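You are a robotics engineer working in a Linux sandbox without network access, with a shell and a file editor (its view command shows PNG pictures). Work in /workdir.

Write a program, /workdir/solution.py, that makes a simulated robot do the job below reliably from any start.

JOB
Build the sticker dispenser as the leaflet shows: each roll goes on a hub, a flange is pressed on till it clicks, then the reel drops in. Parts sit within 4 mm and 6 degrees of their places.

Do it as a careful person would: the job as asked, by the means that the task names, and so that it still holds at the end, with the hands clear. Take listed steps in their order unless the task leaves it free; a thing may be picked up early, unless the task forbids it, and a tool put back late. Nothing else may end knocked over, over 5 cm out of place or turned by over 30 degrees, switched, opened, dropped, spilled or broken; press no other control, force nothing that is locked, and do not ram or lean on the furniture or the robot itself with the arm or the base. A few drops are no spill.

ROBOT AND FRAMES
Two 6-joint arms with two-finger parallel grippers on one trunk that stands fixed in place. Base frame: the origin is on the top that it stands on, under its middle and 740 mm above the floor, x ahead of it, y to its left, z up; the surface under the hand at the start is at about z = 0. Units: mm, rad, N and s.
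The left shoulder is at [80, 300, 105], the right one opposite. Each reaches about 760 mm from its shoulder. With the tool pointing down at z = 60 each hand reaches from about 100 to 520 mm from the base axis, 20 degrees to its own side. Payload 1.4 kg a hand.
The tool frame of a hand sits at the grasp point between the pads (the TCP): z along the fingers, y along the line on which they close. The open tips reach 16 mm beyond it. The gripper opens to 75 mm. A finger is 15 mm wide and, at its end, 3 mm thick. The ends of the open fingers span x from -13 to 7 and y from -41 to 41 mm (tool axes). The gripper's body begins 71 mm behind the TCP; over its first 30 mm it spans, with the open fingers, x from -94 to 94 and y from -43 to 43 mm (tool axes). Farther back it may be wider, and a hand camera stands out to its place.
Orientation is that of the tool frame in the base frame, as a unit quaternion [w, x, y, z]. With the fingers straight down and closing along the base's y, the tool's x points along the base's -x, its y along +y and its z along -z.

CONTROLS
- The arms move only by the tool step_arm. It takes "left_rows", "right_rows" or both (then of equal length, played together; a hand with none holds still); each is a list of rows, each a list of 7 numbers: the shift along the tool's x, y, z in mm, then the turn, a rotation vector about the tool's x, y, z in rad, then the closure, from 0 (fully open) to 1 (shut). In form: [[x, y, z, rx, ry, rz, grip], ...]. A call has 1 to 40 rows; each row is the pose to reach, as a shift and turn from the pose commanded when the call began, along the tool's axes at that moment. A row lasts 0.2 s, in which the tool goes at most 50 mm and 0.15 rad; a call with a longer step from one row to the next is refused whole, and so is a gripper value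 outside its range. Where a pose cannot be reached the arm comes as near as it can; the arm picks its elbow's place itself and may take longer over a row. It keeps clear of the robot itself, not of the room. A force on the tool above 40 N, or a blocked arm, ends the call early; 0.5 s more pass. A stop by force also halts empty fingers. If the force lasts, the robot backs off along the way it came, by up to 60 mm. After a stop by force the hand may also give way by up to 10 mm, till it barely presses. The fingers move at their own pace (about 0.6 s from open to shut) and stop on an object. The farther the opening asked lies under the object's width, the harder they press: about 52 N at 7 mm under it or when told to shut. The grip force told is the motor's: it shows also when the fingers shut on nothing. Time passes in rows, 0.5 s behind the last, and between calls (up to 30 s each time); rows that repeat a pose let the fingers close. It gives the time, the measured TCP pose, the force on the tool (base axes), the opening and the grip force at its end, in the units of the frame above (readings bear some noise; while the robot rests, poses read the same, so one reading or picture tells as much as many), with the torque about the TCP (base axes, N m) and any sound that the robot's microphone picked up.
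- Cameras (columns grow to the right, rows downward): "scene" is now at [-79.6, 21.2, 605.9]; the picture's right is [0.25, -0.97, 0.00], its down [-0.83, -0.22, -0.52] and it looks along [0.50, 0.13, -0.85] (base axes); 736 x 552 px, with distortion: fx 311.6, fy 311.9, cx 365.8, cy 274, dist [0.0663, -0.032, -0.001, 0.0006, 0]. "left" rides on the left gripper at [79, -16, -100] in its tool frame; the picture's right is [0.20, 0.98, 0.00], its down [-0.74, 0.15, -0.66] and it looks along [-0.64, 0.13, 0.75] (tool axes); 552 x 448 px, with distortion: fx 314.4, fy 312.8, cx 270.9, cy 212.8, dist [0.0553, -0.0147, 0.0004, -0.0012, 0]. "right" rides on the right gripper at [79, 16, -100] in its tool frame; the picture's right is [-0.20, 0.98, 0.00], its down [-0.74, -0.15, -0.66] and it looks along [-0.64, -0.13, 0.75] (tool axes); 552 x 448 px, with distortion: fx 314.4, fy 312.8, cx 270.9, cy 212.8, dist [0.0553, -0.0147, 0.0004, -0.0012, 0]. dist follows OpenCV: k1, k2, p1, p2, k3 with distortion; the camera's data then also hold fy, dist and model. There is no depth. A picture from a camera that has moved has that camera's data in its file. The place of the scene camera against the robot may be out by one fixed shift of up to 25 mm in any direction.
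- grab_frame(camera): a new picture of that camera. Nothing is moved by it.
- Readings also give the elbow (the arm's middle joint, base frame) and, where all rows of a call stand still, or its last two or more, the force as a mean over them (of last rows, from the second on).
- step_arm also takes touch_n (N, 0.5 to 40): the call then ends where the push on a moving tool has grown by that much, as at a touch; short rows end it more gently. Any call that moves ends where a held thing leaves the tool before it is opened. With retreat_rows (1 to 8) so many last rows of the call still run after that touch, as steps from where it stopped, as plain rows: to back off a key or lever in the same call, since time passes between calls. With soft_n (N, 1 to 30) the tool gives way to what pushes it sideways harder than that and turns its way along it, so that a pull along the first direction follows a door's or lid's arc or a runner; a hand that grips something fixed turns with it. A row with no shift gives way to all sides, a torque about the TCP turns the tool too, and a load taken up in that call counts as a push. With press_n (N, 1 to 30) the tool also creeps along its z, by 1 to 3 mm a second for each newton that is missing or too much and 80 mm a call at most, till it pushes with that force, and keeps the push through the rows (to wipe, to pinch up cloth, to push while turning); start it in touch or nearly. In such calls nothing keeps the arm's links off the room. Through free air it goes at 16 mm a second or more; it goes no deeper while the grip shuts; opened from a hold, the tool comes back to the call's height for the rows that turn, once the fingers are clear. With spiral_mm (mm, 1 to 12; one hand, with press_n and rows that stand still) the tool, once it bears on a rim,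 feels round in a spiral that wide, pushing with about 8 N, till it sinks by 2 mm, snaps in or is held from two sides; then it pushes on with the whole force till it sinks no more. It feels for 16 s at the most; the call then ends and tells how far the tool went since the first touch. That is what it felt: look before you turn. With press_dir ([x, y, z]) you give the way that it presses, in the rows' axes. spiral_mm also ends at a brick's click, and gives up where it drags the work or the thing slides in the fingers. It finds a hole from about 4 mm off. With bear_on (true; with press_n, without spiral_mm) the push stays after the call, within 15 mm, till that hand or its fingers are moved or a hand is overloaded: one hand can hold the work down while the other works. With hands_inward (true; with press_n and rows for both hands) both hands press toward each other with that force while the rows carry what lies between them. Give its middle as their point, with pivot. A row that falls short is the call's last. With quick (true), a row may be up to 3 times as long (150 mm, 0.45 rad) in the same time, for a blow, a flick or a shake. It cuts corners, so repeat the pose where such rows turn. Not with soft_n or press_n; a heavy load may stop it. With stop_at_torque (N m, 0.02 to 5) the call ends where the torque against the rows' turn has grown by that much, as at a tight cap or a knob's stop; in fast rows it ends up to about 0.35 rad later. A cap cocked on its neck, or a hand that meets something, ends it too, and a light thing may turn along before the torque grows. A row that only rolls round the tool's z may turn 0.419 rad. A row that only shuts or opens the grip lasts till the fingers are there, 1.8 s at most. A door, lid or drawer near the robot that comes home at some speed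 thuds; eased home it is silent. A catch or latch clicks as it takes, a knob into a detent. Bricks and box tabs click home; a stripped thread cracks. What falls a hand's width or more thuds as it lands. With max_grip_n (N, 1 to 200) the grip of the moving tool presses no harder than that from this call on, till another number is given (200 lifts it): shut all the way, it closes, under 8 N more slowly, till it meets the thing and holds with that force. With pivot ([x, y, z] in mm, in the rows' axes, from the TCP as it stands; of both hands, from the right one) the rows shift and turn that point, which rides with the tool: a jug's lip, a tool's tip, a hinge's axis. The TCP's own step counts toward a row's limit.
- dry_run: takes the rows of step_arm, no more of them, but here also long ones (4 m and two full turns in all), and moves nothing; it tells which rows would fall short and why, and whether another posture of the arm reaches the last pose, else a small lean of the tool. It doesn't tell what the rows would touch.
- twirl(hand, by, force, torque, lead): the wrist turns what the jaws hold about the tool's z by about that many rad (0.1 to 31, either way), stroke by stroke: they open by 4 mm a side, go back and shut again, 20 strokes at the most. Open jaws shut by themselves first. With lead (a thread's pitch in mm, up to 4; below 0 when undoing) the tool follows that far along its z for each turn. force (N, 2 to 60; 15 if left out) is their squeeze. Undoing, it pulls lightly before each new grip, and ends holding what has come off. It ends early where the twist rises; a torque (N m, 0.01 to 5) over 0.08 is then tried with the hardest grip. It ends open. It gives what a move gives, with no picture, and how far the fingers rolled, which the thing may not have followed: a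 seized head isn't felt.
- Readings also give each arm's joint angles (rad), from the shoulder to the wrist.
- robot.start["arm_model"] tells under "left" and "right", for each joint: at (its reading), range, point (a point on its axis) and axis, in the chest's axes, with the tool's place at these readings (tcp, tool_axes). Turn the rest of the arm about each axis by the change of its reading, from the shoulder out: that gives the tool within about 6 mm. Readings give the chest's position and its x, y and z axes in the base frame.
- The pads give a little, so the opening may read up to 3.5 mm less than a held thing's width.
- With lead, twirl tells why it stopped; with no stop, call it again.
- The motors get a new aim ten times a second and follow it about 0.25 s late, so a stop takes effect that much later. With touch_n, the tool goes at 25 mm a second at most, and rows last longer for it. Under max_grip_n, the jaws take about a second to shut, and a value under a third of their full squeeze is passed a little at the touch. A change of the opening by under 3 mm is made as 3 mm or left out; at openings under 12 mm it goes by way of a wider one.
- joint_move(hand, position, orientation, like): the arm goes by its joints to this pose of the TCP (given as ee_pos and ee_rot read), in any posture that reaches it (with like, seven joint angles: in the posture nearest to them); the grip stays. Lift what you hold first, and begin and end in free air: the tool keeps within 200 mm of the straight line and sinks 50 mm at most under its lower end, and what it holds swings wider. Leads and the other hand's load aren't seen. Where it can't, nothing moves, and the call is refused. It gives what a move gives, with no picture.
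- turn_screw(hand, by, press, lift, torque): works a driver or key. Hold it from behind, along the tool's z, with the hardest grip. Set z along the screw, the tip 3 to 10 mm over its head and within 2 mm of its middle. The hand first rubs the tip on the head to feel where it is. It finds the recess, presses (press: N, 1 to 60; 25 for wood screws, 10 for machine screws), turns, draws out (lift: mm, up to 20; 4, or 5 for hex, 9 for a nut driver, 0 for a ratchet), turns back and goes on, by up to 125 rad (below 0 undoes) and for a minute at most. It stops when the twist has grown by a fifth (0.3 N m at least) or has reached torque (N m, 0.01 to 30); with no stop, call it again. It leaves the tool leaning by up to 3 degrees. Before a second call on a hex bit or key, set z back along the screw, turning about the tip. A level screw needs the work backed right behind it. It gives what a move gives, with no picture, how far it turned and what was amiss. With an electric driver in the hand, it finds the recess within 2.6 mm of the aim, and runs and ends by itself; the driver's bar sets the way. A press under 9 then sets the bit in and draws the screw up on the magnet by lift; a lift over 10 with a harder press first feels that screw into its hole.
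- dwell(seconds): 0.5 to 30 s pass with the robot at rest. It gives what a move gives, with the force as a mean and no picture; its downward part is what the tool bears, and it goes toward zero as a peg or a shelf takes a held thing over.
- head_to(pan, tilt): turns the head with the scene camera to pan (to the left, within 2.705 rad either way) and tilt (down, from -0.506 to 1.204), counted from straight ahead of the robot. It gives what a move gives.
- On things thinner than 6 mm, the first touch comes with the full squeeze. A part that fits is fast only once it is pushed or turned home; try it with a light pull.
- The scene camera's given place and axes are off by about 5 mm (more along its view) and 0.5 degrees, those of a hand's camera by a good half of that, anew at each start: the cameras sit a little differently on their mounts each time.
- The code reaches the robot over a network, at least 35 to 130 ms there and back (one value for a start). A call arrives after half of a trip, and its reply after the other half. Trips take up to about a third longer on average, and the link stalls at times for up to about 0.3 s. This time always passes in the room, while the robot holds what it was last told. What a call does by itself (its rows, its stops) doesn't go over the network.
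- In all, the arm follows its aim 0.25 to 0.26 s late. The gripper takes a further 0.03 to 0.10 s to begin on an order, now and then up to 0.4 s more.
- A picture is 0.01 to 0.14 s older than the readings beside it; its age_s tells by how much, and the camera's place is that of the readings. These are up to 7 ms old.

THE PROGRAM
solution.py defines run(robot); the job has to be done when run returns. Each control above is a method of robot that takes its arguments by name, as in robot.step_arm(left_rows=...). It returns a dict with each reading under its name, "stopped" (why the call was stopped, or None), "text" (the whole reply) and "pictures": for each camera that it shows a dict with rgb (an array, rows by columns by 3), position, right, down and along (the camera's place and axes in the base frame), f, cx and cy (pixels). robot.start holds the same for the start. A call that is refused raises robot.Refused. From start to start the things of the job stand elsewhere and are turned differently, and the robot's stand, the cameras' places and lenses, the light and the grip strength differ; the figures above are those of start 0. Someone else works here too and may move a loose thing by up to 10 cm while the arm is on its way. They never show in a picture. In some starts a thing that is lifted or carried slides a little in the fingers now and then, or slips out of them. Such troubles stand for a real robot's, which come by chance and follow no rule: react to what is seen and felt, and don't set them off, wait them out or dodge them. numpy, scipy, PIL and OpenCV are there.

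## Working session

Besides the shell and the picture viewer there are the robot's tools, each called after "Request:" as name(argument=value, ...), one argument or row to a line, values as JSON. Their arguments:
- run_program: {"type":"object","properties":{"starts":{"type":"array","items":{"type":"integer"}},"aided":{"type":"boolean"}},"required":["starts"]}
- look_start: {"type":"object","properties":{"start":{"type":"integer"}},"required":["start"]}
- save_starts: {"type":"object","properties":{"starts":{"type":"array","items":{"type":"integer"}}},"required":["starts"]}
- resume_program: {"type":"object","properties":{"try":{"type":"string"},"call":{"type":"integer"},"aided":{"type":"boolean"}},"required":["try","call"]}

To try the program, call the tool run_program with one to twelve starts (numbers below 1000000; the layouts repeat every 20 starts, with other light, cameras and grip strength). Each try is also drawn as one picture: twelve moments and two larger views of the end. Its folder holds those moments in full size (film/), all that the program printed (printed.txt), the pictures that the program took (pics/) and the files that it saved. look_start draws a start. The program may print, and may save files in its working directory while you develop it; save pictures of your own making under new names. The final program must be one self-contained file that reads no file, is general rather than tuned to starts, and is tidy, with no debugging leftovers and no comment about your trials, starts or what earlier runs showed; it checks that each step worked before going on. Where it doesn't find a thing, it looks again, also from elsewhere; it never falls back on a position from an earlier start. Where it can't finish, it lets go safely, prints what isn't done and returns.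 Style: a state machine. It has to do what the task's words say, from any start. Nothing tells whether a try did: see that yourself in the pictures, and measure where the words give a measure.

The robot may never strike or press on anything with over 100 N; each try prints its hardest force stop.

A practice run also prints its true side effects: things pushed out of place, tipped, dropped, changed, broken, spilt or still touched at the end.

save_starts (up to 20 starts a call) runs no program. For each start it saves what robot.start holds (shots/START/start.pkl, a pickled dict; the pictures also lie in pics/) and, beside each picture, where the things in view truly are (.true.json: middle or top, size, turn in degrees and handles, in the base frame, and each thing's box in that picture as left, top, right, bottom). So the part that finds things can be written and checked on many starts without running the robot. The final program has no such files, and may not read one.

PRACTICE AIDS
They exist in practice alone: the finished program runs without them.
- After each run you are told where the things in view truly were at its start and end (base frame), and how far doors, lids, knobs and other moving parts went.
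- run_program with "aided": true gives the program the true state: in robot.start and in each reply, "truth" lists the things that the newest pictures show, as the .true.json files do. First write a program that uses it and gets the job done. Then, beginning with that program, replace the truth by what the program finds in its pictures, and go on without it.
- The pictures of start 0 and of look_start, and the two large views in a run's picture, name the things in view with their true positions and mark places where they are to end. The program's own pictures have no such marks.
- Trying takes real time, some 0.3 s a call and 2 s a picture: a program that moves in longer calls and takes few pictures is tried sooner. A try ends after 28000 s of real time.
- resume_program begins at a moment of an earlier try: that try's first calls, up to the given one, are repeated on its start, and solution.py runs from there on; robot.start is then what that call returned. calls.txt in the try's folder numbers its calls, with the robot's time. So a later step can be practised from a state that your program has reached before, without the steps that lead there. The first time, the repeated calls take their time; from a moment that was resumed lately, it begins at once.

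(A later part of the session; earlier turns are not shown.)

```bash
cd /workdir && cat src/40_room.py src/45_arm.py
```

```text
# ---------------------------------------------------------------- the room

CELL = 9.0
TABLE = np.stack(np.meshgrid(np.arange(-20, 620, CELL), np.arange(-850, 851, CELL), [0], indexing='ij'), 3)[:, :, 0]
INVENTORY = ('base', 'cheek', 'cheek', 'bar', 'yellow', 'red', 'hub', 'hub', 'flange', 'flange')
COLOURS = {'base': BLUE, 'cheek': WHITE, 'bar': STEEL, 'yellow': YELLOW, 'red': RED, 'hub': BLACK, 'flange': WHITE}
# The tilts (degrees) in which a part comes to rest, and in how many headings each is tried.
ATTITUDES = {'base': [(0, 36)], 'cheek': [(0, 24), (90, 24), (-90, 24)], 'bar': [(90, 48)],
             'yellow': [(0, 1), (90, 16)], 'red': [(0, 1), (90, 16)], 'flange': [(0, 1), (180, 1), (155, 6)],
             'hub': [(0, 1), (38, 12), (75, 16), (105, 16)]}


class Room:
    """What is known of the work place. Loose parts are either placed, missing or in a hand."""

    def __init__(self):
        self.board, self.leaflet = None, None
        self.strange, self.clutter = np.zeros(TABLE.shape[:2], np.uint8), np.zeros(TABLE.shape[:2])
        self.placed, self.missing = [], [Body(kind, np.eye(4)) for kind in INVENTORY]
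        posts = [Shape().drum(50, 0, 160, BLACK).box((-38, 38), (-103, 103), (0, 8), BLACK).done()] * 2
        self.posts = [Body('arm', pose(foot_of(side) * [1, 1, 0]), shape=post) for side, post in zip((1, -1), posts)]
        self.posts.append(Body('mast', pose(), shape=Shape().drum(48, 0, 50, ANY).drum(25, 50, 600, ANY).done()))

    @property
    def bodies(self):
        return [self.board] + self.placed + [self.leaflet] * bool(self.leaflet)

    def floor(self, points):
        """The height of the board or the table under points."""
        on = (abs(carry(inverse(self.board.T), points)[..., :2]) < BOARD_HALF).all(-1)
        return BOARD_TOP * on

    def lose(self, body):
        self.placed.remove(body)
        self.missing.append(body)

    def put(self, body, match):
        if body in self.missing:
            self.missing.remove(body)
            self.placed.append(body)
            body.inspected = False
        body.move(match.T)
        body.cov = match.cov

    def find_board(self, view):
        """Finds the board as the green rectangle of its size, and sets the scene camera by it."""
        x, y = np.meshgrid(np.arange(-100, 800, 5.0), np.arange(-900, 900, 5.0), indexing='ij')
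        pixels = view.project(np.stack([x, y, x * 0 + BOARD_TOP], 2))
        green = np.float32((view.sample(view.colour_maps[GREEN], pixels) - 0.4) * view.shows(pixels))
        u, v = np.meshgrid(*[np.arange(-390, 391, 5.0)] * 2, indexing='ij')
        best = []
        for yaw in np.arange(-40, 41, 2) * DEG:
            local = np.stack([u, v], 2) @ turn(EZ * yaw)[:2, :2]
            score = cv2.filter2D(green, -1, np.float32((abs(local) < BOARD_HALF).all(2)), borderType=cv2.BORDER_CONSTANT)
            best.append((score.max(), x.flat[score.argmax()], y.flat[score.argmax()], yaw))
        _, x, y, yaw = max(best)
        board = Body('board', yawed((x, y, BOARD_TOP), yaw), spread((8, 8, 0.01), (0.01, 0.01, 1.5)))
        view.cov = spread((4, 4, 7), 0.5)
        board.move(candidates(view, board, [board], count=1)[0])
        outline, _ = refine(view, [board], {board: board.T, view: view.T}, reach=(8, 5, 3))
        if len(outline) > 60 and outline.support().mean() > 0.35:
            self.board, board.cov = board, None
            self.find_leaflet(view)

    def find_leaflet(self, view):
        """Looks for the leaflet behind the board."""
        sheet = Body('leaflet', self.board.T @ pose((170, 0, -BOARD_TOP)), spread((12, 70, 1), (0.2, 1, 3)))
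        match = fit(view, sheet, [self.board], reach=(8, 5, 3))
        if match.good:
            self.leaflet = match.body
            self.leaflet.cov = None

    def usual_places(self, body):
        """The holders on the board that are meant for a part."""
        places = {'cheek': [yawed((*xy, 0), yaw) for xy in STANDS for yaw in (0, np.pi)],
                  'bar': [pose(BAR_REST, turn(EX * np.pi / 2))],
                  'hub': [pose((*xy, BLOCK_TOP - 10)) for xy in BLOCKS]}.get(body.kind, [])
        return [self.board.T @ T for T in places]

    def resting(self, body, R, middle):
        """A twin of a body, turned so, that lies on the floor with its middle over a point."""
        twin = body.twin(pose(middle - R @ body.shape.middle, R))
        twin.move(shifted(twin.T, EZ * (self.floor(middle) - twin.lowest())))
        return twin

    def search(self, view, body, near=None, reach=150):
        """Looks for a part, all over the table or near a point. Returns the best good match, or None."""
        others = [other for other in self.bodies if other is not body] + view.load
        matches = []
        for seed in self.seeds(view, body, others, near, reach):
            matches.append(self.recognise(view, body, others, seed))
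        matches = [match for match in matches if match.distinct and self.is_free(match.body, body)]
        return max(matches, key=lambda match: match.score, default=None)

    def is_free(self, twin, body):
        """Whether a part could be there: not inside another, under the floor or floating over it."""
        others = [other for other in members(self.bodies) if other not in body.group]
        inner = carry(twin.T, (twin.shape.points + twin.shape.middle) / 2)
        deep = np.mean(distance(others, inner) < -2)
        return deep < 0.15 and -9 < twin.lowest() < 9 + 85 * (distance(others, carry(twin.T, twin.shape.points)).min() < 8)

    def unexplained(self, view, pixels, others):
        """For each colour the evidence at these pixels that known things do not account for."""
        flat = pixels.reshape(-1, 2)
        due = view.cast(view.rays(flat), members(others))[1]
        new = np.where(due == ANY, 1, 1 - view.colour_fit(flat, due)).reshape(pixels.shape[:-1])
        return np.array([view.sample(layer, pixels) * new for layer in view.colour_maps])

    def seeds(self, view, body, others, near, reach):
        """Places where much of a part's colour is seen."""
        points = TABLE + (self.floor(TABLE) + min(body.shape.middle[2] * 0.7, 25) + 2)[..., None] * EZ
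        pixels = view.project(points)
        allowed = view.shows(pixels) & (carry(inverse(view.T), points)[..., 2] > 60)
        if near is not None:
            allowed &= np.linalg.norm((TABLE - near)[..., :2], axis=2) < reach
        if self.leaflet:
            local = carry(inverse(self.leaflet.T), points)
            allowed &= (local[..., 0] < 0) | (abs(local[..., 1]) > 215)
        kinds = [member.kind for member in body.group]
        colour = COLOURS[next((kind for kind in kinds if kind in ('base', 'yellow', 'red')), body.kind)]
        evidence = np.zeros(allowed.shape, np.float32)
        if allowed.any():
            evidence[allowed] = self.unexplained(view, pixels[allowed][:, None], others)[colour, :, 0]
        size = 5 if body.kind in ('base', 'bar') else 1.8
        evidence = cv2.GaussianBlur(evidence, (0, 0), size) - 0.7 * cv2.GaussianBlur(evidence, (0, 0), 3 * size)
        seeds = []
        while len(seeds) < 5 and evidence.max() > (0.03 if body.kind == 'bar' else 0.1):
            seeds.append(points.reshape(-1, 3)[evidence.argmax()])
            evidence[np.linalg.norm(points - seeds[-1], axis=2) < 22 * size] = 0
        return seeds

    def recognise(self, view, body, others, seed):
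        """The best match for a part near a point, from its silhouettes in all the ways it can lie."""
        scale = view.focal[0] / np.linalg.norm(seed - view.centre)
        step = 1.25 * body.shape.radius * scale / 18
        more = 4 + int(35 * scale / step)
        line = np.arange(-18 - more, 19 + more) * step
        pixels = view.project(seed) + np.stack(np.meshgrid(line, line), 2)
        evidence = np.float32((self.unexplained(view, pixels, others) - 0.35) * view.shows(pixels))
        rays = view.rays(pixels[more:-more, more:-more].reshape(-1, 2))
        ranked = []
        for rank, (tilt, count) in enumerate(ATTITUDES[body.kind]):
            tried = []
            for heading in np.arange(count) * 2 * np.pi / count:
                twin = self.resting(body, turn(EZ * heading) @ turn(EY * tilt * DEG), seed)
                twin.move(shifted(twin.T, view.on_level(view.project(seed), twin.centre[2]) - twin.centre))
                colours = view.cast(rays, twin.group)[1].reshape(37, 37)
                score = sum((cv2.matchTemplate(evidence[c], np.float32(colours == c), cv2.TM_CCORR)
                             for c in np.unique(colours) if c != ANY), np.zeros((2 * more + 1,) * 2))
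                row, column = np.unravel_index(score.argmax(), score.shape)
                middle = view.on_level(pixels[row + 18, column + 18], twin.centre[2])
                tried.append((score.max(), rank, self.resting(body, twin.T[:3, :3], middle)))
            ranked += sorted(tried, key=lambda entry: -entry[0])[:4 if body.kind in ('base', 'cheek') else 2]
        best, matches = max(entry[0] for entry in ranked), []
        for score, rank, twin in ranked:
            if score >= best - 0.4 * abs(best):
                twin.cov = spread((6, 6, 1), (0.2, 0.2, 6)) if body.kind == 'base' else spread((6, 6, 3), 10)
                matches.append(self.levelled(view, fit(view, twin, others, [twin.T], reach=(7, 4, 3)), others))
                matches[-1].score -= (rank > 0) * 0.25 / scale * (body.kind != 'cheek')
        return max(matches, key=lambda match: match.score)

    def levelled(self, view, match, others):
        """The match of a part that stands flat on the floor, if that is about as good as the given one."""
        body = match.body
        if body.kind == 'bar' or angle(body.axis, EZ) > 14 * DEG or body.lowest() > BOARD_TOP + 8:
            return match
        twin = self.resting(body, swing(body.axis, EZ) @ body.T[:3, :3], body.centre)
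        twin.cov = spread((3, 3, 0.6), (0.3, 0.3, 3))
        level = fit(view, twin, others, [twin.T], reach=(4, 3))
        return level if level.score > match.score - 0.08 * abs(match.score) else match

    def in_holder(self, view, body):
        """The match of a part in one of its holders, or None."""
        others = [other for other in self.bodies if other is not body] + view.load
        twin = body.twin()
        twin.cov = spread((0.7, 1.5 if body.kind != 'hub' else 0.7, 0.3), 0.4)
        free = [T for T in self.usual_places(body) if self.is_free(body.twin(T), body)]
        matches = [fit(view, twin, others, [T], reach=(3,)) for T in free]
        return max([match for match in matches if match.good and match.seen > 0.5 and match.colour > 0.65],
                   key=lambda match: match.score, default=None)

    def note_clutter(self, view):
        """Marks where other things lie on the table, with a height that grows with their size."""
        pixels = view.project(TABLE)
        evidence = self.unexplained(view, pixels, self.bodies)
        strange = (evidence[[YELLOW, RED, BLUE, STEEL]].sum(0) > 0.5) & (self.floor(TABLE) == 0)
        shown = view.shows(pixels)
        self.strange[shown] = strange[shown]
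        blobs = cv2.morphologyEx(self.strange, cv2.MORPH_OPEN, np.ones((4, 4), np.uint8))
        depth = cv2.distanceTransform(blobs, cv2.DIST_L2, 3) * CELL
        self.clutter = cv2.dilate(np.minimum(30 * blobs + 1.5 * depth, 115), np.ones((3, 3), np.uint8))

    def over_clutter(self, points):
        """How high points are above those other things."""
        cell = np.clip(((points[:, :2] - TABLE[0, 0, :2]) / CELL).round().astype(int), 0, np.array(TABLE.shape[:2]) - 1)
        height = self.clutter[cell[:, 0], cell[:, 1]]
        return np.where(height > 0, points[:, 2] - height, np.inf)

    def take_stock(self, view):
        """Looks for every part that is missing."""
        failed = set()
        for body in sorted(self.missing, key=lambda body: INVENTORY.index(body.kind)):
            if body.kind not in failed:
                match = self.in_holder(view, body) or self.search(view, body)
                if match:
                    self.put(body, match)
                else:
                    failed.add(body.kind)


def distance(bodies, points, far=40.0):
    """Each point's distance from the nearest of these bodies, up to far (one figure, or one for each point)."""
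    least = np.array(np.broadcast_to(far, len(points)), float)
    for body in bodies:
        local = carry(inverse(body.T), points)
        near = np.flatnonzero(np.maximum(body.shape.lo - local, local - body.shape.hi).max(1) < least)
        if len(near):
            least[near] = np.minimum(least[near], body.shape.distance(local[near]))
    return least


def hide_robot(view, arms):
    """Takes arms (side, joint angles) and the scene camera's mast out of account in a view."""
    ball = np.array([p for p in product((-1, 0, 1), repeat=3) if any(p)], float)
    ball, into = unit(ball) * 1.08, inverse(view.T)
    for side, q in arms:
        chain, radii = arm_balls(side, q)
        for k in range(len(chain) - 1):
            view.hide(carry(into, np.vstack([chain[k] + ball * radii[k], chain[k + 1] + ball * radii[k + 1]])), 1)
        view.hide(carry(into, foot_of(side) * [1, 1, 0] + list(product((-42, 42), (-108, 108), (0, 8)))), 1)
    view.hide(carry(into, np.vstack([ball * 55 + (0, 0, 10), ball * 26 + (-90, 0, 420)])), 1)
# ---------------------------------------------------------------- the arms

class Trouble(Exception):
    """A step did not work. The state machine looks at the room again and goes on from there."""


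class Arm:
    """One arm: its readings, what the pictures have taught about its errors, and its moves.

    error holds six joint offsets, a shift of the whole arm, a shift of the camera on the tool,
    and a twist that stands for play and flex and fades as the arm moves on.
    """

    FLEETING = np.r_[0.6, 0.6, 0.6, np.full(3, 0.2 * DEG)] ** 2

    def __init__(self, robot, name):
        self.robot, self.name, self.side = robot, name, SIDE[name]
        self.error, self.cov, self.q = np.zeros(18), np.zeros((18, 18)), None
        self.read(robot.start)
        self.aim, self.closure, self.load = None, 0.0, None
        self.lag = np.array([0.25, 0.42, 0.45, 0.38, 0.25, 0.25]) * DEG
        self.given = inverse(skeleton(self.side, self.q)[1]) @ View(robot.start['pictures'][name]).T
        self.mount, self.mounts = self.given, []
        # The joints' offsets turn the hand by degrees, but in the middle of its range shift it little.
        usual = joint_angles(self.side, tilted((390, 300 * self.side, 90), 0, 0))
        mix = np.eye(18)
        mix[6:9, :6] = -self.sensitivity(usual, np.eye(4))[:3, :6]
        sizes = np.r_[np.array([1, 1, 1.2, 2.6, 2.2, 2.8]) * DEG, 10, 10, 5, 3.5, 2, 4, np.sqrt(self.FLEETING)]
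        self.cov = mix @ np.diag(sizes ** 2) @ mix.T

    def read(self, reply):
        q = np.array(reply[self.name + '_joint angles'])[[0, 1, 3, 4, 5, 6]]
        if self.q is not None and abs(q - self.q).max() > 0.002:
            keep = np.r_[np.ones(12), np.full(6, 0.9 * np.exp(-abs(q - self.q).max() / 0.2))]
            self.error *= keep
            self.cov = self.cov * np.outer(keep, keep) + np.diag((1 - keep ** 2) * np.r_[np.zeros(12), self.FLEETING])
        self.q, self.gap, self.reply = q, reply[self.name + '_finger_gap'], reply
        self.force = np.array(reply[self.name + '_force'])

    def carrier(self, q, error):
        """The pose that a tool would have on which the camera sat as given."""
        T = skeleton(self.side, q + error[:6])[1] @ pose(error[9:12])
        return nudged(T, error[12:] + np.r_[error[6:9], 0, 0, 0], T[:3, 3])

    def sensitivity(self, q, mount):
        """The twist of a thing on the tool for each error."""
        T = self.carrier(q, self.error) @ mount
        return np.array([twist_to(T, self.carrier(q, self.error + 1e-4 * e) @ mount, T[:3, 3]) for e in np.eye(18)]).T * 1e4

    def pose_at(self, q):
        return self.carrier(q, self.error) @ self.given @ inverse(self.mount)

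    @property
    def T(self):
        """Where the tool truly is."""
        return self.pose_at(self.q)

    def joints(self, T):
        """The readings at which the tool is truly at T (any number of poses)."""
        T = T @ self.mount @ inverse(self.given)
        T[..., :3, :3] = turn(-self.error[15:]) @ T[..., :3, :3]
        T[..., :3, 3] -= self.error[6:9] + self.error[12:15] + T[..., :3, :3] @ self.error[9:12]
        return joint_angles(self.side, T) - self.error[:6]

    def picture(self):
        """A picture from this hand, placed by the readings."""
        view = View(self.robot.grab_frame(camera=self.name)['pictures'][self.name])
        gripper = gripper_body(self.name, self.gap)
        if self.gap > 70 and len(self.mounts) < 9:
            self.find_fingers(view, gripper)
        H = self.sensitivity(self.q, self.given)
        view.T, view.mount, view.cov = self.T @ self.mount, self.mount, H @ self.cov @ H.T
        for _, _, corners in gripper.shape.hulls:
            view.hide(carry(inverse(self.mount), corners))
        view.load = [gripper] + [self.load] * bool(self.load)
        return view

    def find_fingers(self, view, gripper):
        """Learns from the fingers' edges how the camera sits on the tool."""
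        view.mount, gripper.cov = self.given, spread((3.5, 2, 4), 0.3)
        match = fit(view, gripper, [], reach=(5, 3, 2))
        if match.edges > 0.35:
            self.mounts.append(twist_to(np.eye(4), match.T, gripper.centre))
            self.mount = inverse(nudged(np.eye(4), np.median(self.mounts, 0), gripper.centre)) @ self.given

    def learn(self, before, view, cov):
        """Takes in that the camera was found at view.T, with this covariance, rather than at before."""
        gain = self.cov @ self.sensitivity(self.q, self.given).T @ np.linalg.inv(view.cov)
        self.error += gain @ twist_to(before, view.T, before[:3, 3])
        self.cov = self.cov - gain @ (view.cov - cov) @ gain.T
        self.cov = (self.cov + self.cov.T) / 2 + np.diag(np.r_[np.full(6, 0.01 * DEG), np.full(12, 0.0)] ** 2)

    # -------- moves

    def anchor(self):
        """Gives the arm a command in absolute terms, from which later rows are counted."""
        q = np.clip(self.q, LOW + 0.02, HIGH - 0.02)
        T = skeleton(self.side, q)[1]
        try:
            self.read(self.robot.joint_move(hand=self.name, position=T[:3, 3].tolist(), like=np.insert(q, 2, 0).tolist(),
                                            orientation=np.roll(Rotation.from_matrix(T[:3, :3]).as_quat(), 1).tolist()))
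            self.anchored = True
        except self.robot.Refused:
            self.anchored = False
        self.aim = q

    def play(self, path, **options):
        """Commands joint angles, a row for each. Returns why the arm was stopped, or None."""
        for k in range(0, len(path), 40):
            back = inverse(skeleton(self.side, self.aim)[1])
            steps = [back @ skeleton(self.side, q)[1] for q in path[k:k + 40]]
            rows = [[*T[:3, 3].tolist(), *turn_vector(T[:3, :3]).tolist(), self.closure] for T in steps]
            self.read(self.robot.step_arm(**{self.name + '_rows': rows}, **options))
            self.aim = path[k:k + 40][-1]
            if self.reply['stopped'] or 'out of reach' in self.reply['text'] or 'press_n' in options:
                self.aim, self.anchored = self.q, False
            if self.reply['stopped']:
                return self.reply['stopped']
        return None

    def drive(self, corners, pace=30.0, **options):
        """Goes through joint angles in rows of pace mm, leading each joint by its friction's lag."""
        path, last, start = [], self.aim, self.q
        lead = self.lag * np.tanh((corners[0] - self.q) / (0.12 * DEG))
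        for k, q in enumerate(corners):
            if k:
                moved = q - corners[k - 1]
                lead = np.clip(lead + 2 * moved, -self.lag, self.lag)
            goal = np.clip(q + lead, LOW + 0.003, HIGH - 0.003)
            count = int(np.ceil(max(span(self.side, last, goal) / pace, 1)))
            path += [last + (goal - last) * (i + 1) / count for i in range(count)]
            last = goal
        stopped = self.play(path, **options)
        if not stopped and self.anchored and not options:
            moved = corners[-1] - ([start] + list(corners))[-2]
            behind = np.clip((self.aim - self.q) * np.sign(moved), 0, 1.2 * DEG)
            self.lag += 0.15 * (abs(moved) > 1.5 * DEG) * (behind - self.lag)
        return stopped

    def line(self, goal, start=None):
        """Joint angles along the straight way of the tool to a pose."""
        start = self.T if start is None else start
        twist = twist_to(start, goal, start[:3, 3])
        count = 1 + int(np.linalg.norm(twist[:3]) / 6 + np.linalg.norm(twist[3:]) / 0.06)
        path = self.joints(np.array([nudged(start, twist * (k + 1) / count, start[:3, 3]) for k in range(count)]))
        if slack(path).min() < -0.03:
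            raise Trouble('a move is out of reach')
        return list(path)

    def glide(self, goal, pace=10.0, **options):
        return self.drive(self.line(goal), pace, **options)

    def miss(self, goal, point):
        """The shift of a point on the tool (given in its frame) and the turn that are left to a pose."""
        return twist_to(self.T, goal, carry(self.T, point))

    def settle(self, goal, point=(0, 0, 0), within=0.8, tries=4):
        """Corrects by the readings till a point on the tool is where it belongs, above all sideways."""
        for _ in range(tries):
            miss = self.miss(goal, point)
            if np.linalg.norm(miss * [1, 1, 0.6, 40, 40, 40]) < within or self.glide(goal):
                return

    def set_gap(self, gap, **options):
        self.closure = float(np.clip(1 - gap / OPEN, 0, 1))
        return self.play([self.aim] * 2, **options)


def span(side, a, b):
    """The length of the way between two sets of joint angles; turns count by what a row allows."""
    poses = [skeleton(side, a + (b - a) * f)[1] for f in np.linspace(0, 1, 2 + int(abs(b - a).max() / 0.25))]
    steps = np.array([twist_to(A, B, A[:3, 3]) for A, B in zip(poses, poses[1:])])
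    return max(np.linalg.norm(steps[:, :3], axis=1).max(), 310 * np.linalg.norm(steps[:, 3:], axis=1).max()) * len(steps)
```

```bash
cd /workdir && cat dev/dl.py dev/common.py dev/xlib.py dev/kin.py dev/e5.py dev/t10.py dev/mont.py; head -c 3500 truth.txt; ls runs runs/*|head -60
```

```text
import glob,json,pickle,sys,os,time
for f in sorted(glob.glob('/workdir/src/[0-9]*.py')): exec(compile(open(f).read(),f,'exec'))
def loadpic(f):
    j=json.load(open(f[:-4]+'.json')); j['rgb']=cv2.imread(f)[...,::-1].copy(); return j
def draw(view,outline=None,s=2,gain=1.3,rot=None,extra=None):
    im=cv2.convertScaleAbs(cv2.resize(view.rgb[...,::-1],None,fx=s,fy=s,interpolation=cv2.INTER_CUBIC),alpha=gain)
    for o in ([outline] if not isinstance(outline,list) else outline):
        if o is None or not len(o): continue
        for p,g in zip(o.at,o.support()):
            cv2.circle(im,tuple(((p+0.5)*s*16-8).astype(int)),18,(0,255,0) if g>0.45 else (255,0,255),-1,cv2.LINE_AA,4)
    if view.size[0]<600 and rot is not False: im=im[::-1,::-1].copy()
    if extra: cv2.putText(im,extra,(5,18),0,0.55,(0,255,255),2)
    return im
def grid(ims,cols,out):
    h=max(i.shape[0] for i in ims); w=max(i.shape[1] for i in ims)
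    W=np.zeros((h*((len(ims)+cols-1)//cols),w*cols,3),np.uint8)
    for k,im in enumerate(ims): W[(k//cols)*h:(k//cols)*h+im.shape[0],(k%cols)*w:(k%cols)*w+im.shape[1]]=im
    cv2.imwrite(out,W)
np.set_printoptions(precision=2,suppress=True,linewidth=200)
def plot(series,lo,hi,w=800,h=170,title=''):
    im=np.full((h,w,3),255,np.uint8); cols=[(255,0,0),(0,0,255),(0,150,0),(0,0,0),(200,0,200)]
    Y=lambda y:(h-1-(np.asarray(y)-lo)/(hi-lo)*(h-1))
    st=10**np.floor(np.log10((hi-lo)/2.01))
    for g in np.arange(np.ceil(lo/st)*st,hi,st): cv2.line(im,(0,int(Y(g))),(w,int(Y(g))),(210,210,210) if abs(g)>1e-9 else (120,120,120))
    for y,c in zip(series,cols):
        p=np.c_[np.linspace(2,w-3,len(y)),Y(y)].astype(np.int32); cv2.polylines(im,[p],False,c,1,cv2.LINE_AA)
    cv2.putText(im,title+' grid %g'%st,(3,12),0,.45,(0,0,0)); cv2.rectangle(im,(0,0),(w-1,h-1),(0,0,0)); return im
exec(open('/workdir/dev/dl.py').read())
def q2R(q): return Rotation.from_quat([q[1],q[2],q[3],q[0]]).as_matrix()
KIND={'reel hub':'hub','reel flange':'flange','red sticker roll':'red','yellow sticker roll':'yellow','side cheek':'cheek','peel bar':'bar','dispenser base':'base','green work board':'board'}
def from_truth(truth):
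    B=[]
    for t in truth:
        k=KIND.get(t['name']); c=np.array(t['centre']); T=None
        if k=='board': T=pose((c[0],c[1],9))
        elif k=='base': T=yawed((c[0],c[1],9),t['yaw']*DEG)
        elif k=='cheek': T=yawed((c[0],c[1],9),np.pi)
        elif k=='bar': T=pose(c,turn(EX*np.pi/2))
        elif k and t.get('tilt')==0: T=pose((c[0],c[1],t['foot_top_z'][0]))
        if T is not None: B.append(Body(k,T))
    return B
def set_gripper(v,h,gap,M):
    v.mount=M; g=gripper_body(h,gap)
    for hl in g.shape.hulls: v.hide(carry(inverse(M),hl[2]))
    return g
import numpy as np, time, pickle, os
from scipy.spatial.transform import Rotation as Rot
def q2R(q): return Rot.from_quat([q[1],q[2],q[3],q[0]]).as_matrix()
def R2q(R):
    q=Rot.from_matrix(R).as_quat(); return [float(q[3]),float(q[0]),float(q[1]),float(q[2])]
DOWN=np.diag([-1.,1,-1])
def Rz(a): return Rot.from_euler('z',a,degrees=True).as_matrix()
def Ry(a): return Rot.from_euler('y',a,degrees=True).as_matrix()
def Rx(a): return Rot.from_euler('x',a,degrees=True).as_matrix()
LOG=[]
def keep(tag,r):
    d={k:v for k,v in r.items()}
    d['pictures']={c:dict(p) for c,p in (r.get('pictures') or {}).items()}
    LOG.append((tag,d))
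def dump(): pickle.dump(LOG,open('log.pkl','wb'))
def jm(robot,h,p,R):
    t=time.time()
    try:
        r=robot.joint_move(hand=h,position=[float(x) for x in p],orientation=R2q(R))
    except robot.Refused as e:
        print('refused',h,p,e); return None
    Rm=q2R(r[h+'_ee_rot'])
    print('jm',h,np.round(p),'err',np.round(np.array(r[h+'_ee_pos'])-p,1),np.round(np.degrees(Rot.from_matrix(Rm@R.T).as_rotvec()),1),'q',r[h+'_joint angles'],'F',r[h+'_force'],r['stopped'],'t',r['t'],'real %.1f'%(time.time()-t))
    return r
def shot(robot,c,tag=''):
    t=time.time()
    r=robot.grab_frame(camera=c); keep(tag,r); print('shot',c,tag,'real %.1f'%(time.time()-t)); return r
CAMP={'left':np.array([79,-16,-100.]),'right':np.array([79,16,-100.])}
def view_pose(h,target,dist,tilt,yaw,off=30):
    """tool tilted by tilt (deg, forward) and heading yaw; target at dist along a ray off deg from tool z"""
    R=Rz(yaw)@Ry(-tilt)@DOWN
    a=np.radians(off); s=1 if h=='left' else -1
    ray=np.array([-np.sin(a)*0.98,np.sin(a)*0.2*s,np.cos(a)])
    cam=np.array(target,float)-dist*(R@ray)
    return cam-R@CAMP[h],R
def heading(h,p):
    return np.degrees(np.arctan2(p[1]-(300 if h=='left' else -300),p[0]-60))
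def view(robot,h,target,dist,tilt,yaw=None,off=30,tag=''):
    if yaw is None: yaw=heading(h,target)
    p,R=view_pose(h,target,dist,tilt,yaw,off)
    m=margin(h,p,R)
    if robot is None:
        print(tag,h,np.round(p),'margin %.2f'%m); return
    if m<0: print('skip',tag); return
    r=jm(robot,h,p,R)
    if r is None: return
    keep('pose',r); shot(robot,h,tag)
import numpy as np
SIDE={'left':1.0,'right':-1.0}
LO=np.array([-2.583,-1.536,0.035,-1.536,0.035,-2.059]); HI=np.array([3.019,2.059,3.054,1.536,3.107,2.059])
UPPER,FORE,BEND,WRIST,HAND,CRANK=264.0,252.24,0.2402,73.9,166.4,44.0
def rz(a):
    c,s=np.cos(a),np.sin(a); return np.array([[c,-s,0],[s,c,0],[0,0,1.]])
def ry(a):
    c,s=np.cos(a),np.sin(a); return np.array([[c,0,s],[0,1,0],[-s,0,c]])
def rx(a):
    c,s=np.cos(a),np.sin(a); return np.array([[1,0,0],[0,c,-s],[0,s,c]])
def fk(h,q):
    s=SIDE[h]
    A=rz(-s*q[0]); p=np.array([60,300*s,105.])+A@[20,0,0]
    p=p+A@ry(q[1])@[0,0,UPPER]
    p=p+A@ry(q[1]+q[2]-BEND)@[0,0,FORE]
    R=A@ry(q[1]+q[2]+q[3]); p=p+R@[0,0,WRIST]
    R=R@rx(-s*(q[4]-np.pi/2))@rz(-s*q[5])
    return p+R@[CRANK,0,HAND],R
def ik(h,p,R):
    s=SIDE[h]
    w=p-R@[CRANK,0,HAND]-[60,300*s,105.]
    az=np.arctan2(w[1],w[0]); A=rz(az); L=A.T@R; z=L[:,2]
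    pitch=np.arctan2(z[0],z[2])
    if pitch<-1: pitch+=2*np.pi
    side=np.arcsin(np.clip(-z[1],-1,1))
    M=(ry(pitch)@rx(side)).T@L; roll=np.arctan2(M[1,0],M[0,0])
    u=np.hypot(w[0],w[1])-20-WRIST*np.sin(pitch); v=w[2]-WRIST*np.cos(pitch)
    c=(u*u+v*v-UPPER**2-FORE**2)/(2*UPPER*FORE)
    if abs(c)>1: return None
    e=np.arccos(c); q1=np.arctan2(u,v)-np.arctan2(FORE*np.sin(e),UPPER+FORE*np.cos(e))
    return np.array([-s*az,q1,e+BEND,pitch-q1-e-BEND,np.pi/2-s*side,-s*roll])
def margin(h,p,R):
    q=ik(h,p,R)
    return -1 if q is None else float(min((q-LO).min(),(HI-q).min()))
def both(robot,rows,tag,pic=False):
    rows=[[float(x) for x in r]+[0] for r in rows]
    r=robot.step_arm(left_rows=rows,right_rows=rows); keep(tag,r); LOG[-1][1]['rows']=rows
    if pic:
        shot(robot,'left','pic'); shot(robot,'right','pic')
def run(robot):
    tr={t['name']:t for t in robot.start['truth']}
    bx,by,_=tr['green work board']['centre']
    LOG.append(('start',robot.start))
    for h,s in (('left',1),('right',-1)):
        keep('jm',jm(robot,h,np.array([300,s*300,200.]),Ry(-25)@DOWN))
    for h,s in (('left',1),('right',-1)):
        keep('jm',jm(robot,h,np.array([bx-10,by+s*170,150.]),Rz(-s*20)@Ry(-12)@DOWN))
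    both(robot,[[0]*6],'hold',True)
    for ax in range(6):
        u=np.eye(6)[ax]*(1.5 if ax<3 else 0.006)
        for k,sg in enumerate([1]*6+[-1]*12+[1]*6):
            both(robot,[u*sg],'step',k%3==2 and ax in(0,1,2))
    rng=np.random.default_rng(0)
    for k in range(8):
        d=np.r_[rng.uniform(-8,8,3),rng.uniform(-.05,.05,3)]
        both(robot,[d],'rand'); both(robot,[[0]*6]*3,'hold')
        A=np.array([6,6,6,.02,.02,.02])
        both(robot,[A*(-0.75)**i for i in range(10)]+[A*0],'dither')
        both(robot,[-d],'rand')
    dump()
exec(open('/workdir/dev/common.py').read())
ims=[]
for s in map(int,sys.argv[1:]):
    f=glob.glob(f'shots/{s}/pics/*scene.png')[0]; st=pickle.load(open(f'shots/{s}/start.pkl','rb'))
    tr=json.load(open(f[:-4]+'.true.json'))['things']; v=View(st['pictures']['scene']); t0=time.time()
    hide_robot(v,[(SIDE[h],np.array(st[h+'_joint angles'])[[0,1,3,4,5,6]]) for h in SIDE])
    R=Room(); R.find_board(v); R.take_stock(v)
    tb=[t for t in tr if 'board' in t['name']][0]; off=R.board.T[:3,3]-[*tb['centre'][:2],9]
    out=[]
    for b in R.placed:
        c=[t for t in tr if KIND.get(t['name'])==b.kind]; m=Match(v,b,[x for x in R.bodies if x is not b])
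        t=min(c,key=lambda t:np.linalg.norm(b.centre-off-t['centre']),default=None)
        e=np.linalg.norm(b.centre-off-t['centre']) if t else 999; tl=angle(b.axis,EZ)/DEG
        a=((yaw_of(b.T)/DEG-t['yaw']+180)%360-180) if t and b.kind in('base','cheek') else (tl-t['tilt'] if t and b.kind!='bar' else 0)
        if e>4 or abs(a)>8 or m.edges+m.colour<1.2: out.append('%s e%.0f a%.0f (%.2f %.2f %.2f)'%(b.kind,e,a,m.seen,m.edges,m.colour))
    print(s,'%.1fs'%(time.time()-t0),off[:2].round(0),'%.1f'%(yaw_of(R.board.T)/DEG),'leaf' if R.leaflet else 'NOLEAF','missing',[b.kind for b in R.missing],*out)
    im=draw(v,Outline(v,R.bodies),s=1.4); im[cv2.resize(v.hidden,im.shape[1::-1])>0]//=2; ims.append(im)
grid(ims[:4],2,'pics/a.png')
import sys,os
from PIL import Image,ImageDraw
def mont(files,out,cols=3,scale=1.0,rot=True):
    ims=[]
    for f in files:
        im=Image.open(f).convert('RGB')
        if rot and 'scene' not in f and 'film' not in f: im=im.rotate(180)
        im=im.resize((int(im.width*scale),int(im.height*scale)),Image.LANCZOS)
        ImageDraw.Draw(im).text((4,4),os.path.basename(f),fill=(255,0,255)); ims.append(im)
    w=max(i.width for i in ims); h=max(i.height for i in ims)
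    W=Image.new('RGB',(w*cols,h*((len(ims)+cols-1)//cols)))
    for k,im in enumerate(ims): W.paste(im,((k%cols)*w,(k//cols)*h))
    W.save(out)
if __name__=='__main__':
    mont(sys.argv[4:],sys.argv[1],int(sys.argv[2]),float(sys.argv[3]))
--- start 0
   s dispenser base [375.0, 130.0, 52.0] [220.0, 120.0, 85.0] -90.0 0 [9.0, 94.0]
   s side cheek [440.0, 330.0, 49.0] [10.0, 90.0, 79.0] 180.0 0 [9.0, 88.0]
   s reel hub [335.0, 315.0, 55.0] [58.0, 58.0, 88.0] 90.0 0 [11.0, 99.0]
   s yellow sticker roll [372.0, -219.0, 28.0] [54.0, 54.0, 42.0] 35.0 18 [-3.0, 60.0]
   s side cheek [440.0, -70.0, 49.0] [10.0, 90.0, 79.0] 180.0 0 [9.0, 88.0]
   s reel hub [384.0, -82.0, 53.0] [58.0, 58.0, 88.0] -92.0 0 [9.0, 97.0]
   s red sticker roll [393.0, 481.0, 28.0] [54.0, 54.0, 42.0] -145.0 16 [-3.0, 58.0]
   s peel bar [254.0, 130.0, 23.0] [200.0, 16.0, 16.0] -90.0 11 [13.0, 32.0]
   s reel flange [168.0, -232.0, 6.0] [58.0, 58.0, 12.0] -104.0 0 [0.0, 12.0]
   s yellow t-shirt [329.0, -428.0, 32.0] None None None None
   s green work board [355.0, 130.0, 12.0] [680.0, 280.0, 23.0] -90.0 0 [0.0, 23.0]
   s sticker dispenser leaflet [615.0, 27.0, 133.0] [420.0, 193.0, 265.0] -88.0 0 [0.0, 265.0]
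   s duster [282.0, 695.0, 20.0] None None None None
--- start 1
   s dispenser base [374.0, 102.0, 52.0] [220.0, 120.0, 85.0] 91.0 0 [9.0, 94.0]
   s side cheek [440.0, 330.0, 49.0] [10.0, 90.0, 79.0] -180.0 0 [9.0, 88.0]
   s reel hub [389.0, 289.0, 46.0] [58.0, 58.0, 88.0] 174.0 39 [-9.0, 102.0]
   s yellow sticker roll [406.0, -226.0, 27.0] [54.0, 54.0, 42.0] 24.0 14 [-2.0, 56.0]
   s side cheek [440.0, -70.0, 49.0] [10.0, 90.0, 79.0] 180.0 0 [9.0, 88.0]
   s reel hub [377.0, -88.0, 53.0] [58.0, 58.0, 88.0] -8.0 0 [9.0, 97.0]
   s red sticker roll [414.0, 424.0, 30.0] [54.0, 54.0, 42.0] -99.0 0 [9.0, 51.0]
   s peel bar [254.0, 130.0, 23.0] [200.0, 16.0, 16.0] -90.0 11 [13.0, 32.0]
   s reel flange [269.0, 525.0, 6.0] [58.0, 58.0, 12.0] 16.0 0 [0.0, 12.0]
   s reel flange [88.0, -125.0, 6.0] [58.0, 58.0, 12.0] 152.0 0 [0.0, 12.0]
   s yellow t-shirt [329.0, -428.0, 32.0] None None None None
   s green work board [355.0, 130.0, 12.0] [680.0, 280.0, 23.0] -90.0 0 [0.0, 23.0]
   s sticker dispenser leaflet [613.0, 163.0, 133.0] [420.0, 193.0, 265.0] -89.0 0 [0.0, 265.0]
   s duster [282.0, 695.0, 20.0] None None None None
--- start 2
   s dispenser base [325.0, -220.0, 52.0] [220.0, 120.0, 85.0] -90.0 0 [9.0, 94.0]
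   s side cheek [390.0, -20.0, 49.0] [10.0, 90.0, 79.0] -180.0 0 [9.0, 88.0]
   s reel hub [334.0, -16.0, 53.0] [58.0, 58.0, 88.0] -162.0 0 [9.0, 97.0]
   s yellow sticker roll [360.0, -569.0, 28.0] [54.0, 54.0, 42.0] -179.0 17 [0.0, 56.0]
   s side cheek [390.0, -420.0, 49.0] [10.0, 90.0, 79.0] -180.0 0 [9.0, 88.0]
   s reel hub [299.0, -324.0, 42.0] [58.0, 58.0, 88.0] 1.0 79 [0.0, 84.0]
   s red sticker roll [200.0, -65.0, 30.0] [54.0, 54.0, 42.0] -117.0 0 [9.0, 51.0]
   s peel bar [204.0, -220.0, 23.0] [200.0, 16.0, 16.0] -90.0 11 [13.0, 32.0]
   s reel flange [244.0, 190.0, 6.0] [58.0, 58.0, 12.0] -90.0 0 [0.0, 12.0]
   s reel flange [203.0, -590.0, 6.0] [58.0, 58.0, 12.0] -65.0 0 [0.0, 12.0]
   s green work board [305.0, -220.0, 12.0] [680.0, 280.0, 23.0] -90.0 0 [0.0, 23.0]
   s sticker dispenser leaflet [558.0, -195.0, 133.0] [420.0, 193.0, 265.0] -90.0 0 [0.0, 265.0]
   s duster [232.0, 345.0, 20.0] None None None None
--- start 3
   s dispenser base [390.0, 221.0, 52.0] [220.0, 120.0, 85.0] -70.0 0 [9.0, 94.0]
   s side cheek [440.0, 430.0, 49.0] [10.0, 90.0, 79.0] 180.0 0 [9.0, 88.0]
   s reel hub [335.0, 415.0, 55.0] [58.0, 58.0, 88.0] 90.0 0 [11.0, 99.0]
   s yellow sticker roll [396.0, -105.0, 30.0] [54.0, 54.0, 42.0] 165.0 0 [9.0, 51.0]
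   s side cheek [440.0, 30.0, 4runs:
002_start1
003_start0
004_start6
005_start11
005_start17
005_start19
006_start19
007_start11

runs/002_start1:
pics

runs/003_start0:
calls.txt
film
film.png
log.pkl
pics
printed.txt
solution.py

runs/004_start6:
calls.txt
film
film.png
log.pkl
pics
printed.txt
solution.py

runs/005_start11:
calls.txt
film
film.png
log.pkl
pics
printed.txt
solution.py

runs/005_start17:
calls.txt
film
film.png
log.pkl
pics
printed.txt
solution.py

runs/005_start19:
calls.txt
film
film.png
log.pkl
pics
printed.txt
solution.py

runs/006_start19:
calls.txt
```

View /workdir/start0/pics/000_scene.png

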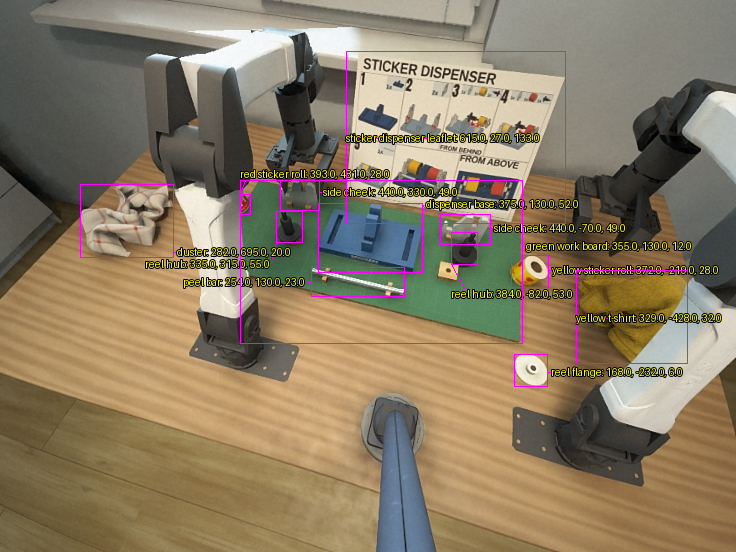

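```bash
cd /workdir && ls pics; python3 - <<'E'
import re,ast
cur=None;L={}
for l in open('truth.txt'):
    if l.startswith('---'): cur=int(l.split()[-1]); L[cur]=[]; continue
    m=re.match(r'\s+\S+ (.*?) (\[.*?\]) (\[.*?\]|None) (\S+) (\S+) (.*)',l)
    if m: L[cur].append((m[1],ast.literal_eval(m[2]),m[4],m[5]))
for s,v in L.items():
    b=[x for x in v if 'board' in x[0]][0][1]
    o=f'{s} B({b[0]:.0f},{b[1]:.0f})'
    for n,c,y,t in v:
        k={'dispenser base':'base','reel hub':'H','yellow sticker roll':'Y','red sticker roll':'R','reel flange':'F'}.get(n)
        if k=='base': o+=f' base({c[0]:.0f},{c[1]:.0f},{float(y):.0f})'
        elif k: o+=f' {k}({c[0]:.0f},{c[1]:.0f}'+(f',t{t}' if t!='0' else '')+(',blk' if k=='H' and c[2]==55 else '')+')'
        elif n=='side cheek' and (abs(c[0]-b[0]-85)>3 or t!='0'): o+=f' CHEEK{c},{t}'
    print(o)
E
```

```text
a.png
b.png
board.png
leaf.png
leafs.png
m0.png
m1.png
m2.png
m3.png
m4.png
0 B(355,130) base(375,130,-90) H(335,315,blk) Y(372,-219,t18) H(384,-82) R(393,481,t16) F(168,-232)
1 B(355,130) base(374,102,91) H(389,289,t39) Y(406,-226,t14) H(377,-88) R(414,424) F(269,525) F(88,-125)
2 B(305,-220) base(325,-220,-90) H(334,-16) Y(360,-569,t17) H(299,-324,t79) R(200,-65) F(244,190) F(203,-590)
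3 B(355,230) base(390,221,-70) H(335,415,blk) Y(396,-105) H(335,45,blk) R(453,557) F(57,481) F(133,16)
4 B(355,230) base(375,230,-90) H(335,415,blk) Y(330,-92) H(335,45,blk) F(129,463) F(208,-41,t15)
5 B(355,30) base(375,30,-90) H(335,215,blk) Y(507,-239,t15) H(412,-141,t73) R(261,186) F(263,367) F(246,-201)
6 B(355,30) base(375,30,-90) H(373,206) Y(431,-304) H(327,-187) R(428,346) F(241,251) F(223,-195)
7 B(355,130) base(401,104,85) H(388,336,t39) Y(402,-200) H(335,-55,blk) R(387,445) F(207,-151,t15)
8 B(355,30) base(375,30,-90) H(428,171,t110) Y(362,-292) H(411,-144,t72) R(402,346) F(196,260,t11) F(213,-189,t18)
9 B(355,130) base(375,130,-90) H(341,284) Y(421,-202) H(335,-55,blk) R(375,488,t13) F(222,-239)
10 B(305,80) base(346,24,-173) H(323,253) Y(335,-232) H(285,-105,blk) R(390,412) F(209,306) F(117,-133)
11 B(355,30) base(375,30,-90) H(349,245) Y(400,-322,t16) H(335,-155,blk) R(419,383,t15) F(209,374,t16) F(240,-175)
12 B(305,80) base(311,101,87) H(326,290) Y(301,-217) H(188,-109,t112) R(296,430,t17) F(195,363) F(166,-241)
13 B(355,-270) base(375,-270,-90) H(380,-58) Y(427,-625,t14) H(380,-434) R(438,121) F(277,60) F(255,-454)
14 B(355,130) base(375,130,-90) H(375,322) Y(510,-142,t14) H(366,-57) R(261,302) F(229,528) F(197,-219,t11)
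15 B(305,80) base(347,50,3) H(330,236) Y(361,-285,t11) H(285,-105,blk) R(307,452) F(244,352) F(198,-204)
16 B(355,-220) base(375,-220,-90) H(335,-35,blk) Y(424,-557) H(359,-440) R(364,137,t13) F(245,75) F(212,-423,t18)
17 B(355,30) base(366,6,89) H(331,182) Y(404,-266) H(335,-155,blk) R(447,360) F(208,273,t15) F(238,-314,t17)
18 B(355,30) base(398,5,-87) H(385,233) Y(468,-267) H(376,-184) R(462,417) F(234,252) F(194,-225,t11)
19 B(355,130) base(389,127,-63) H(335,315,blk) Y(441,-280) H(335,-55,blk) R(443,512) F(224,392) F(124,-145)
```

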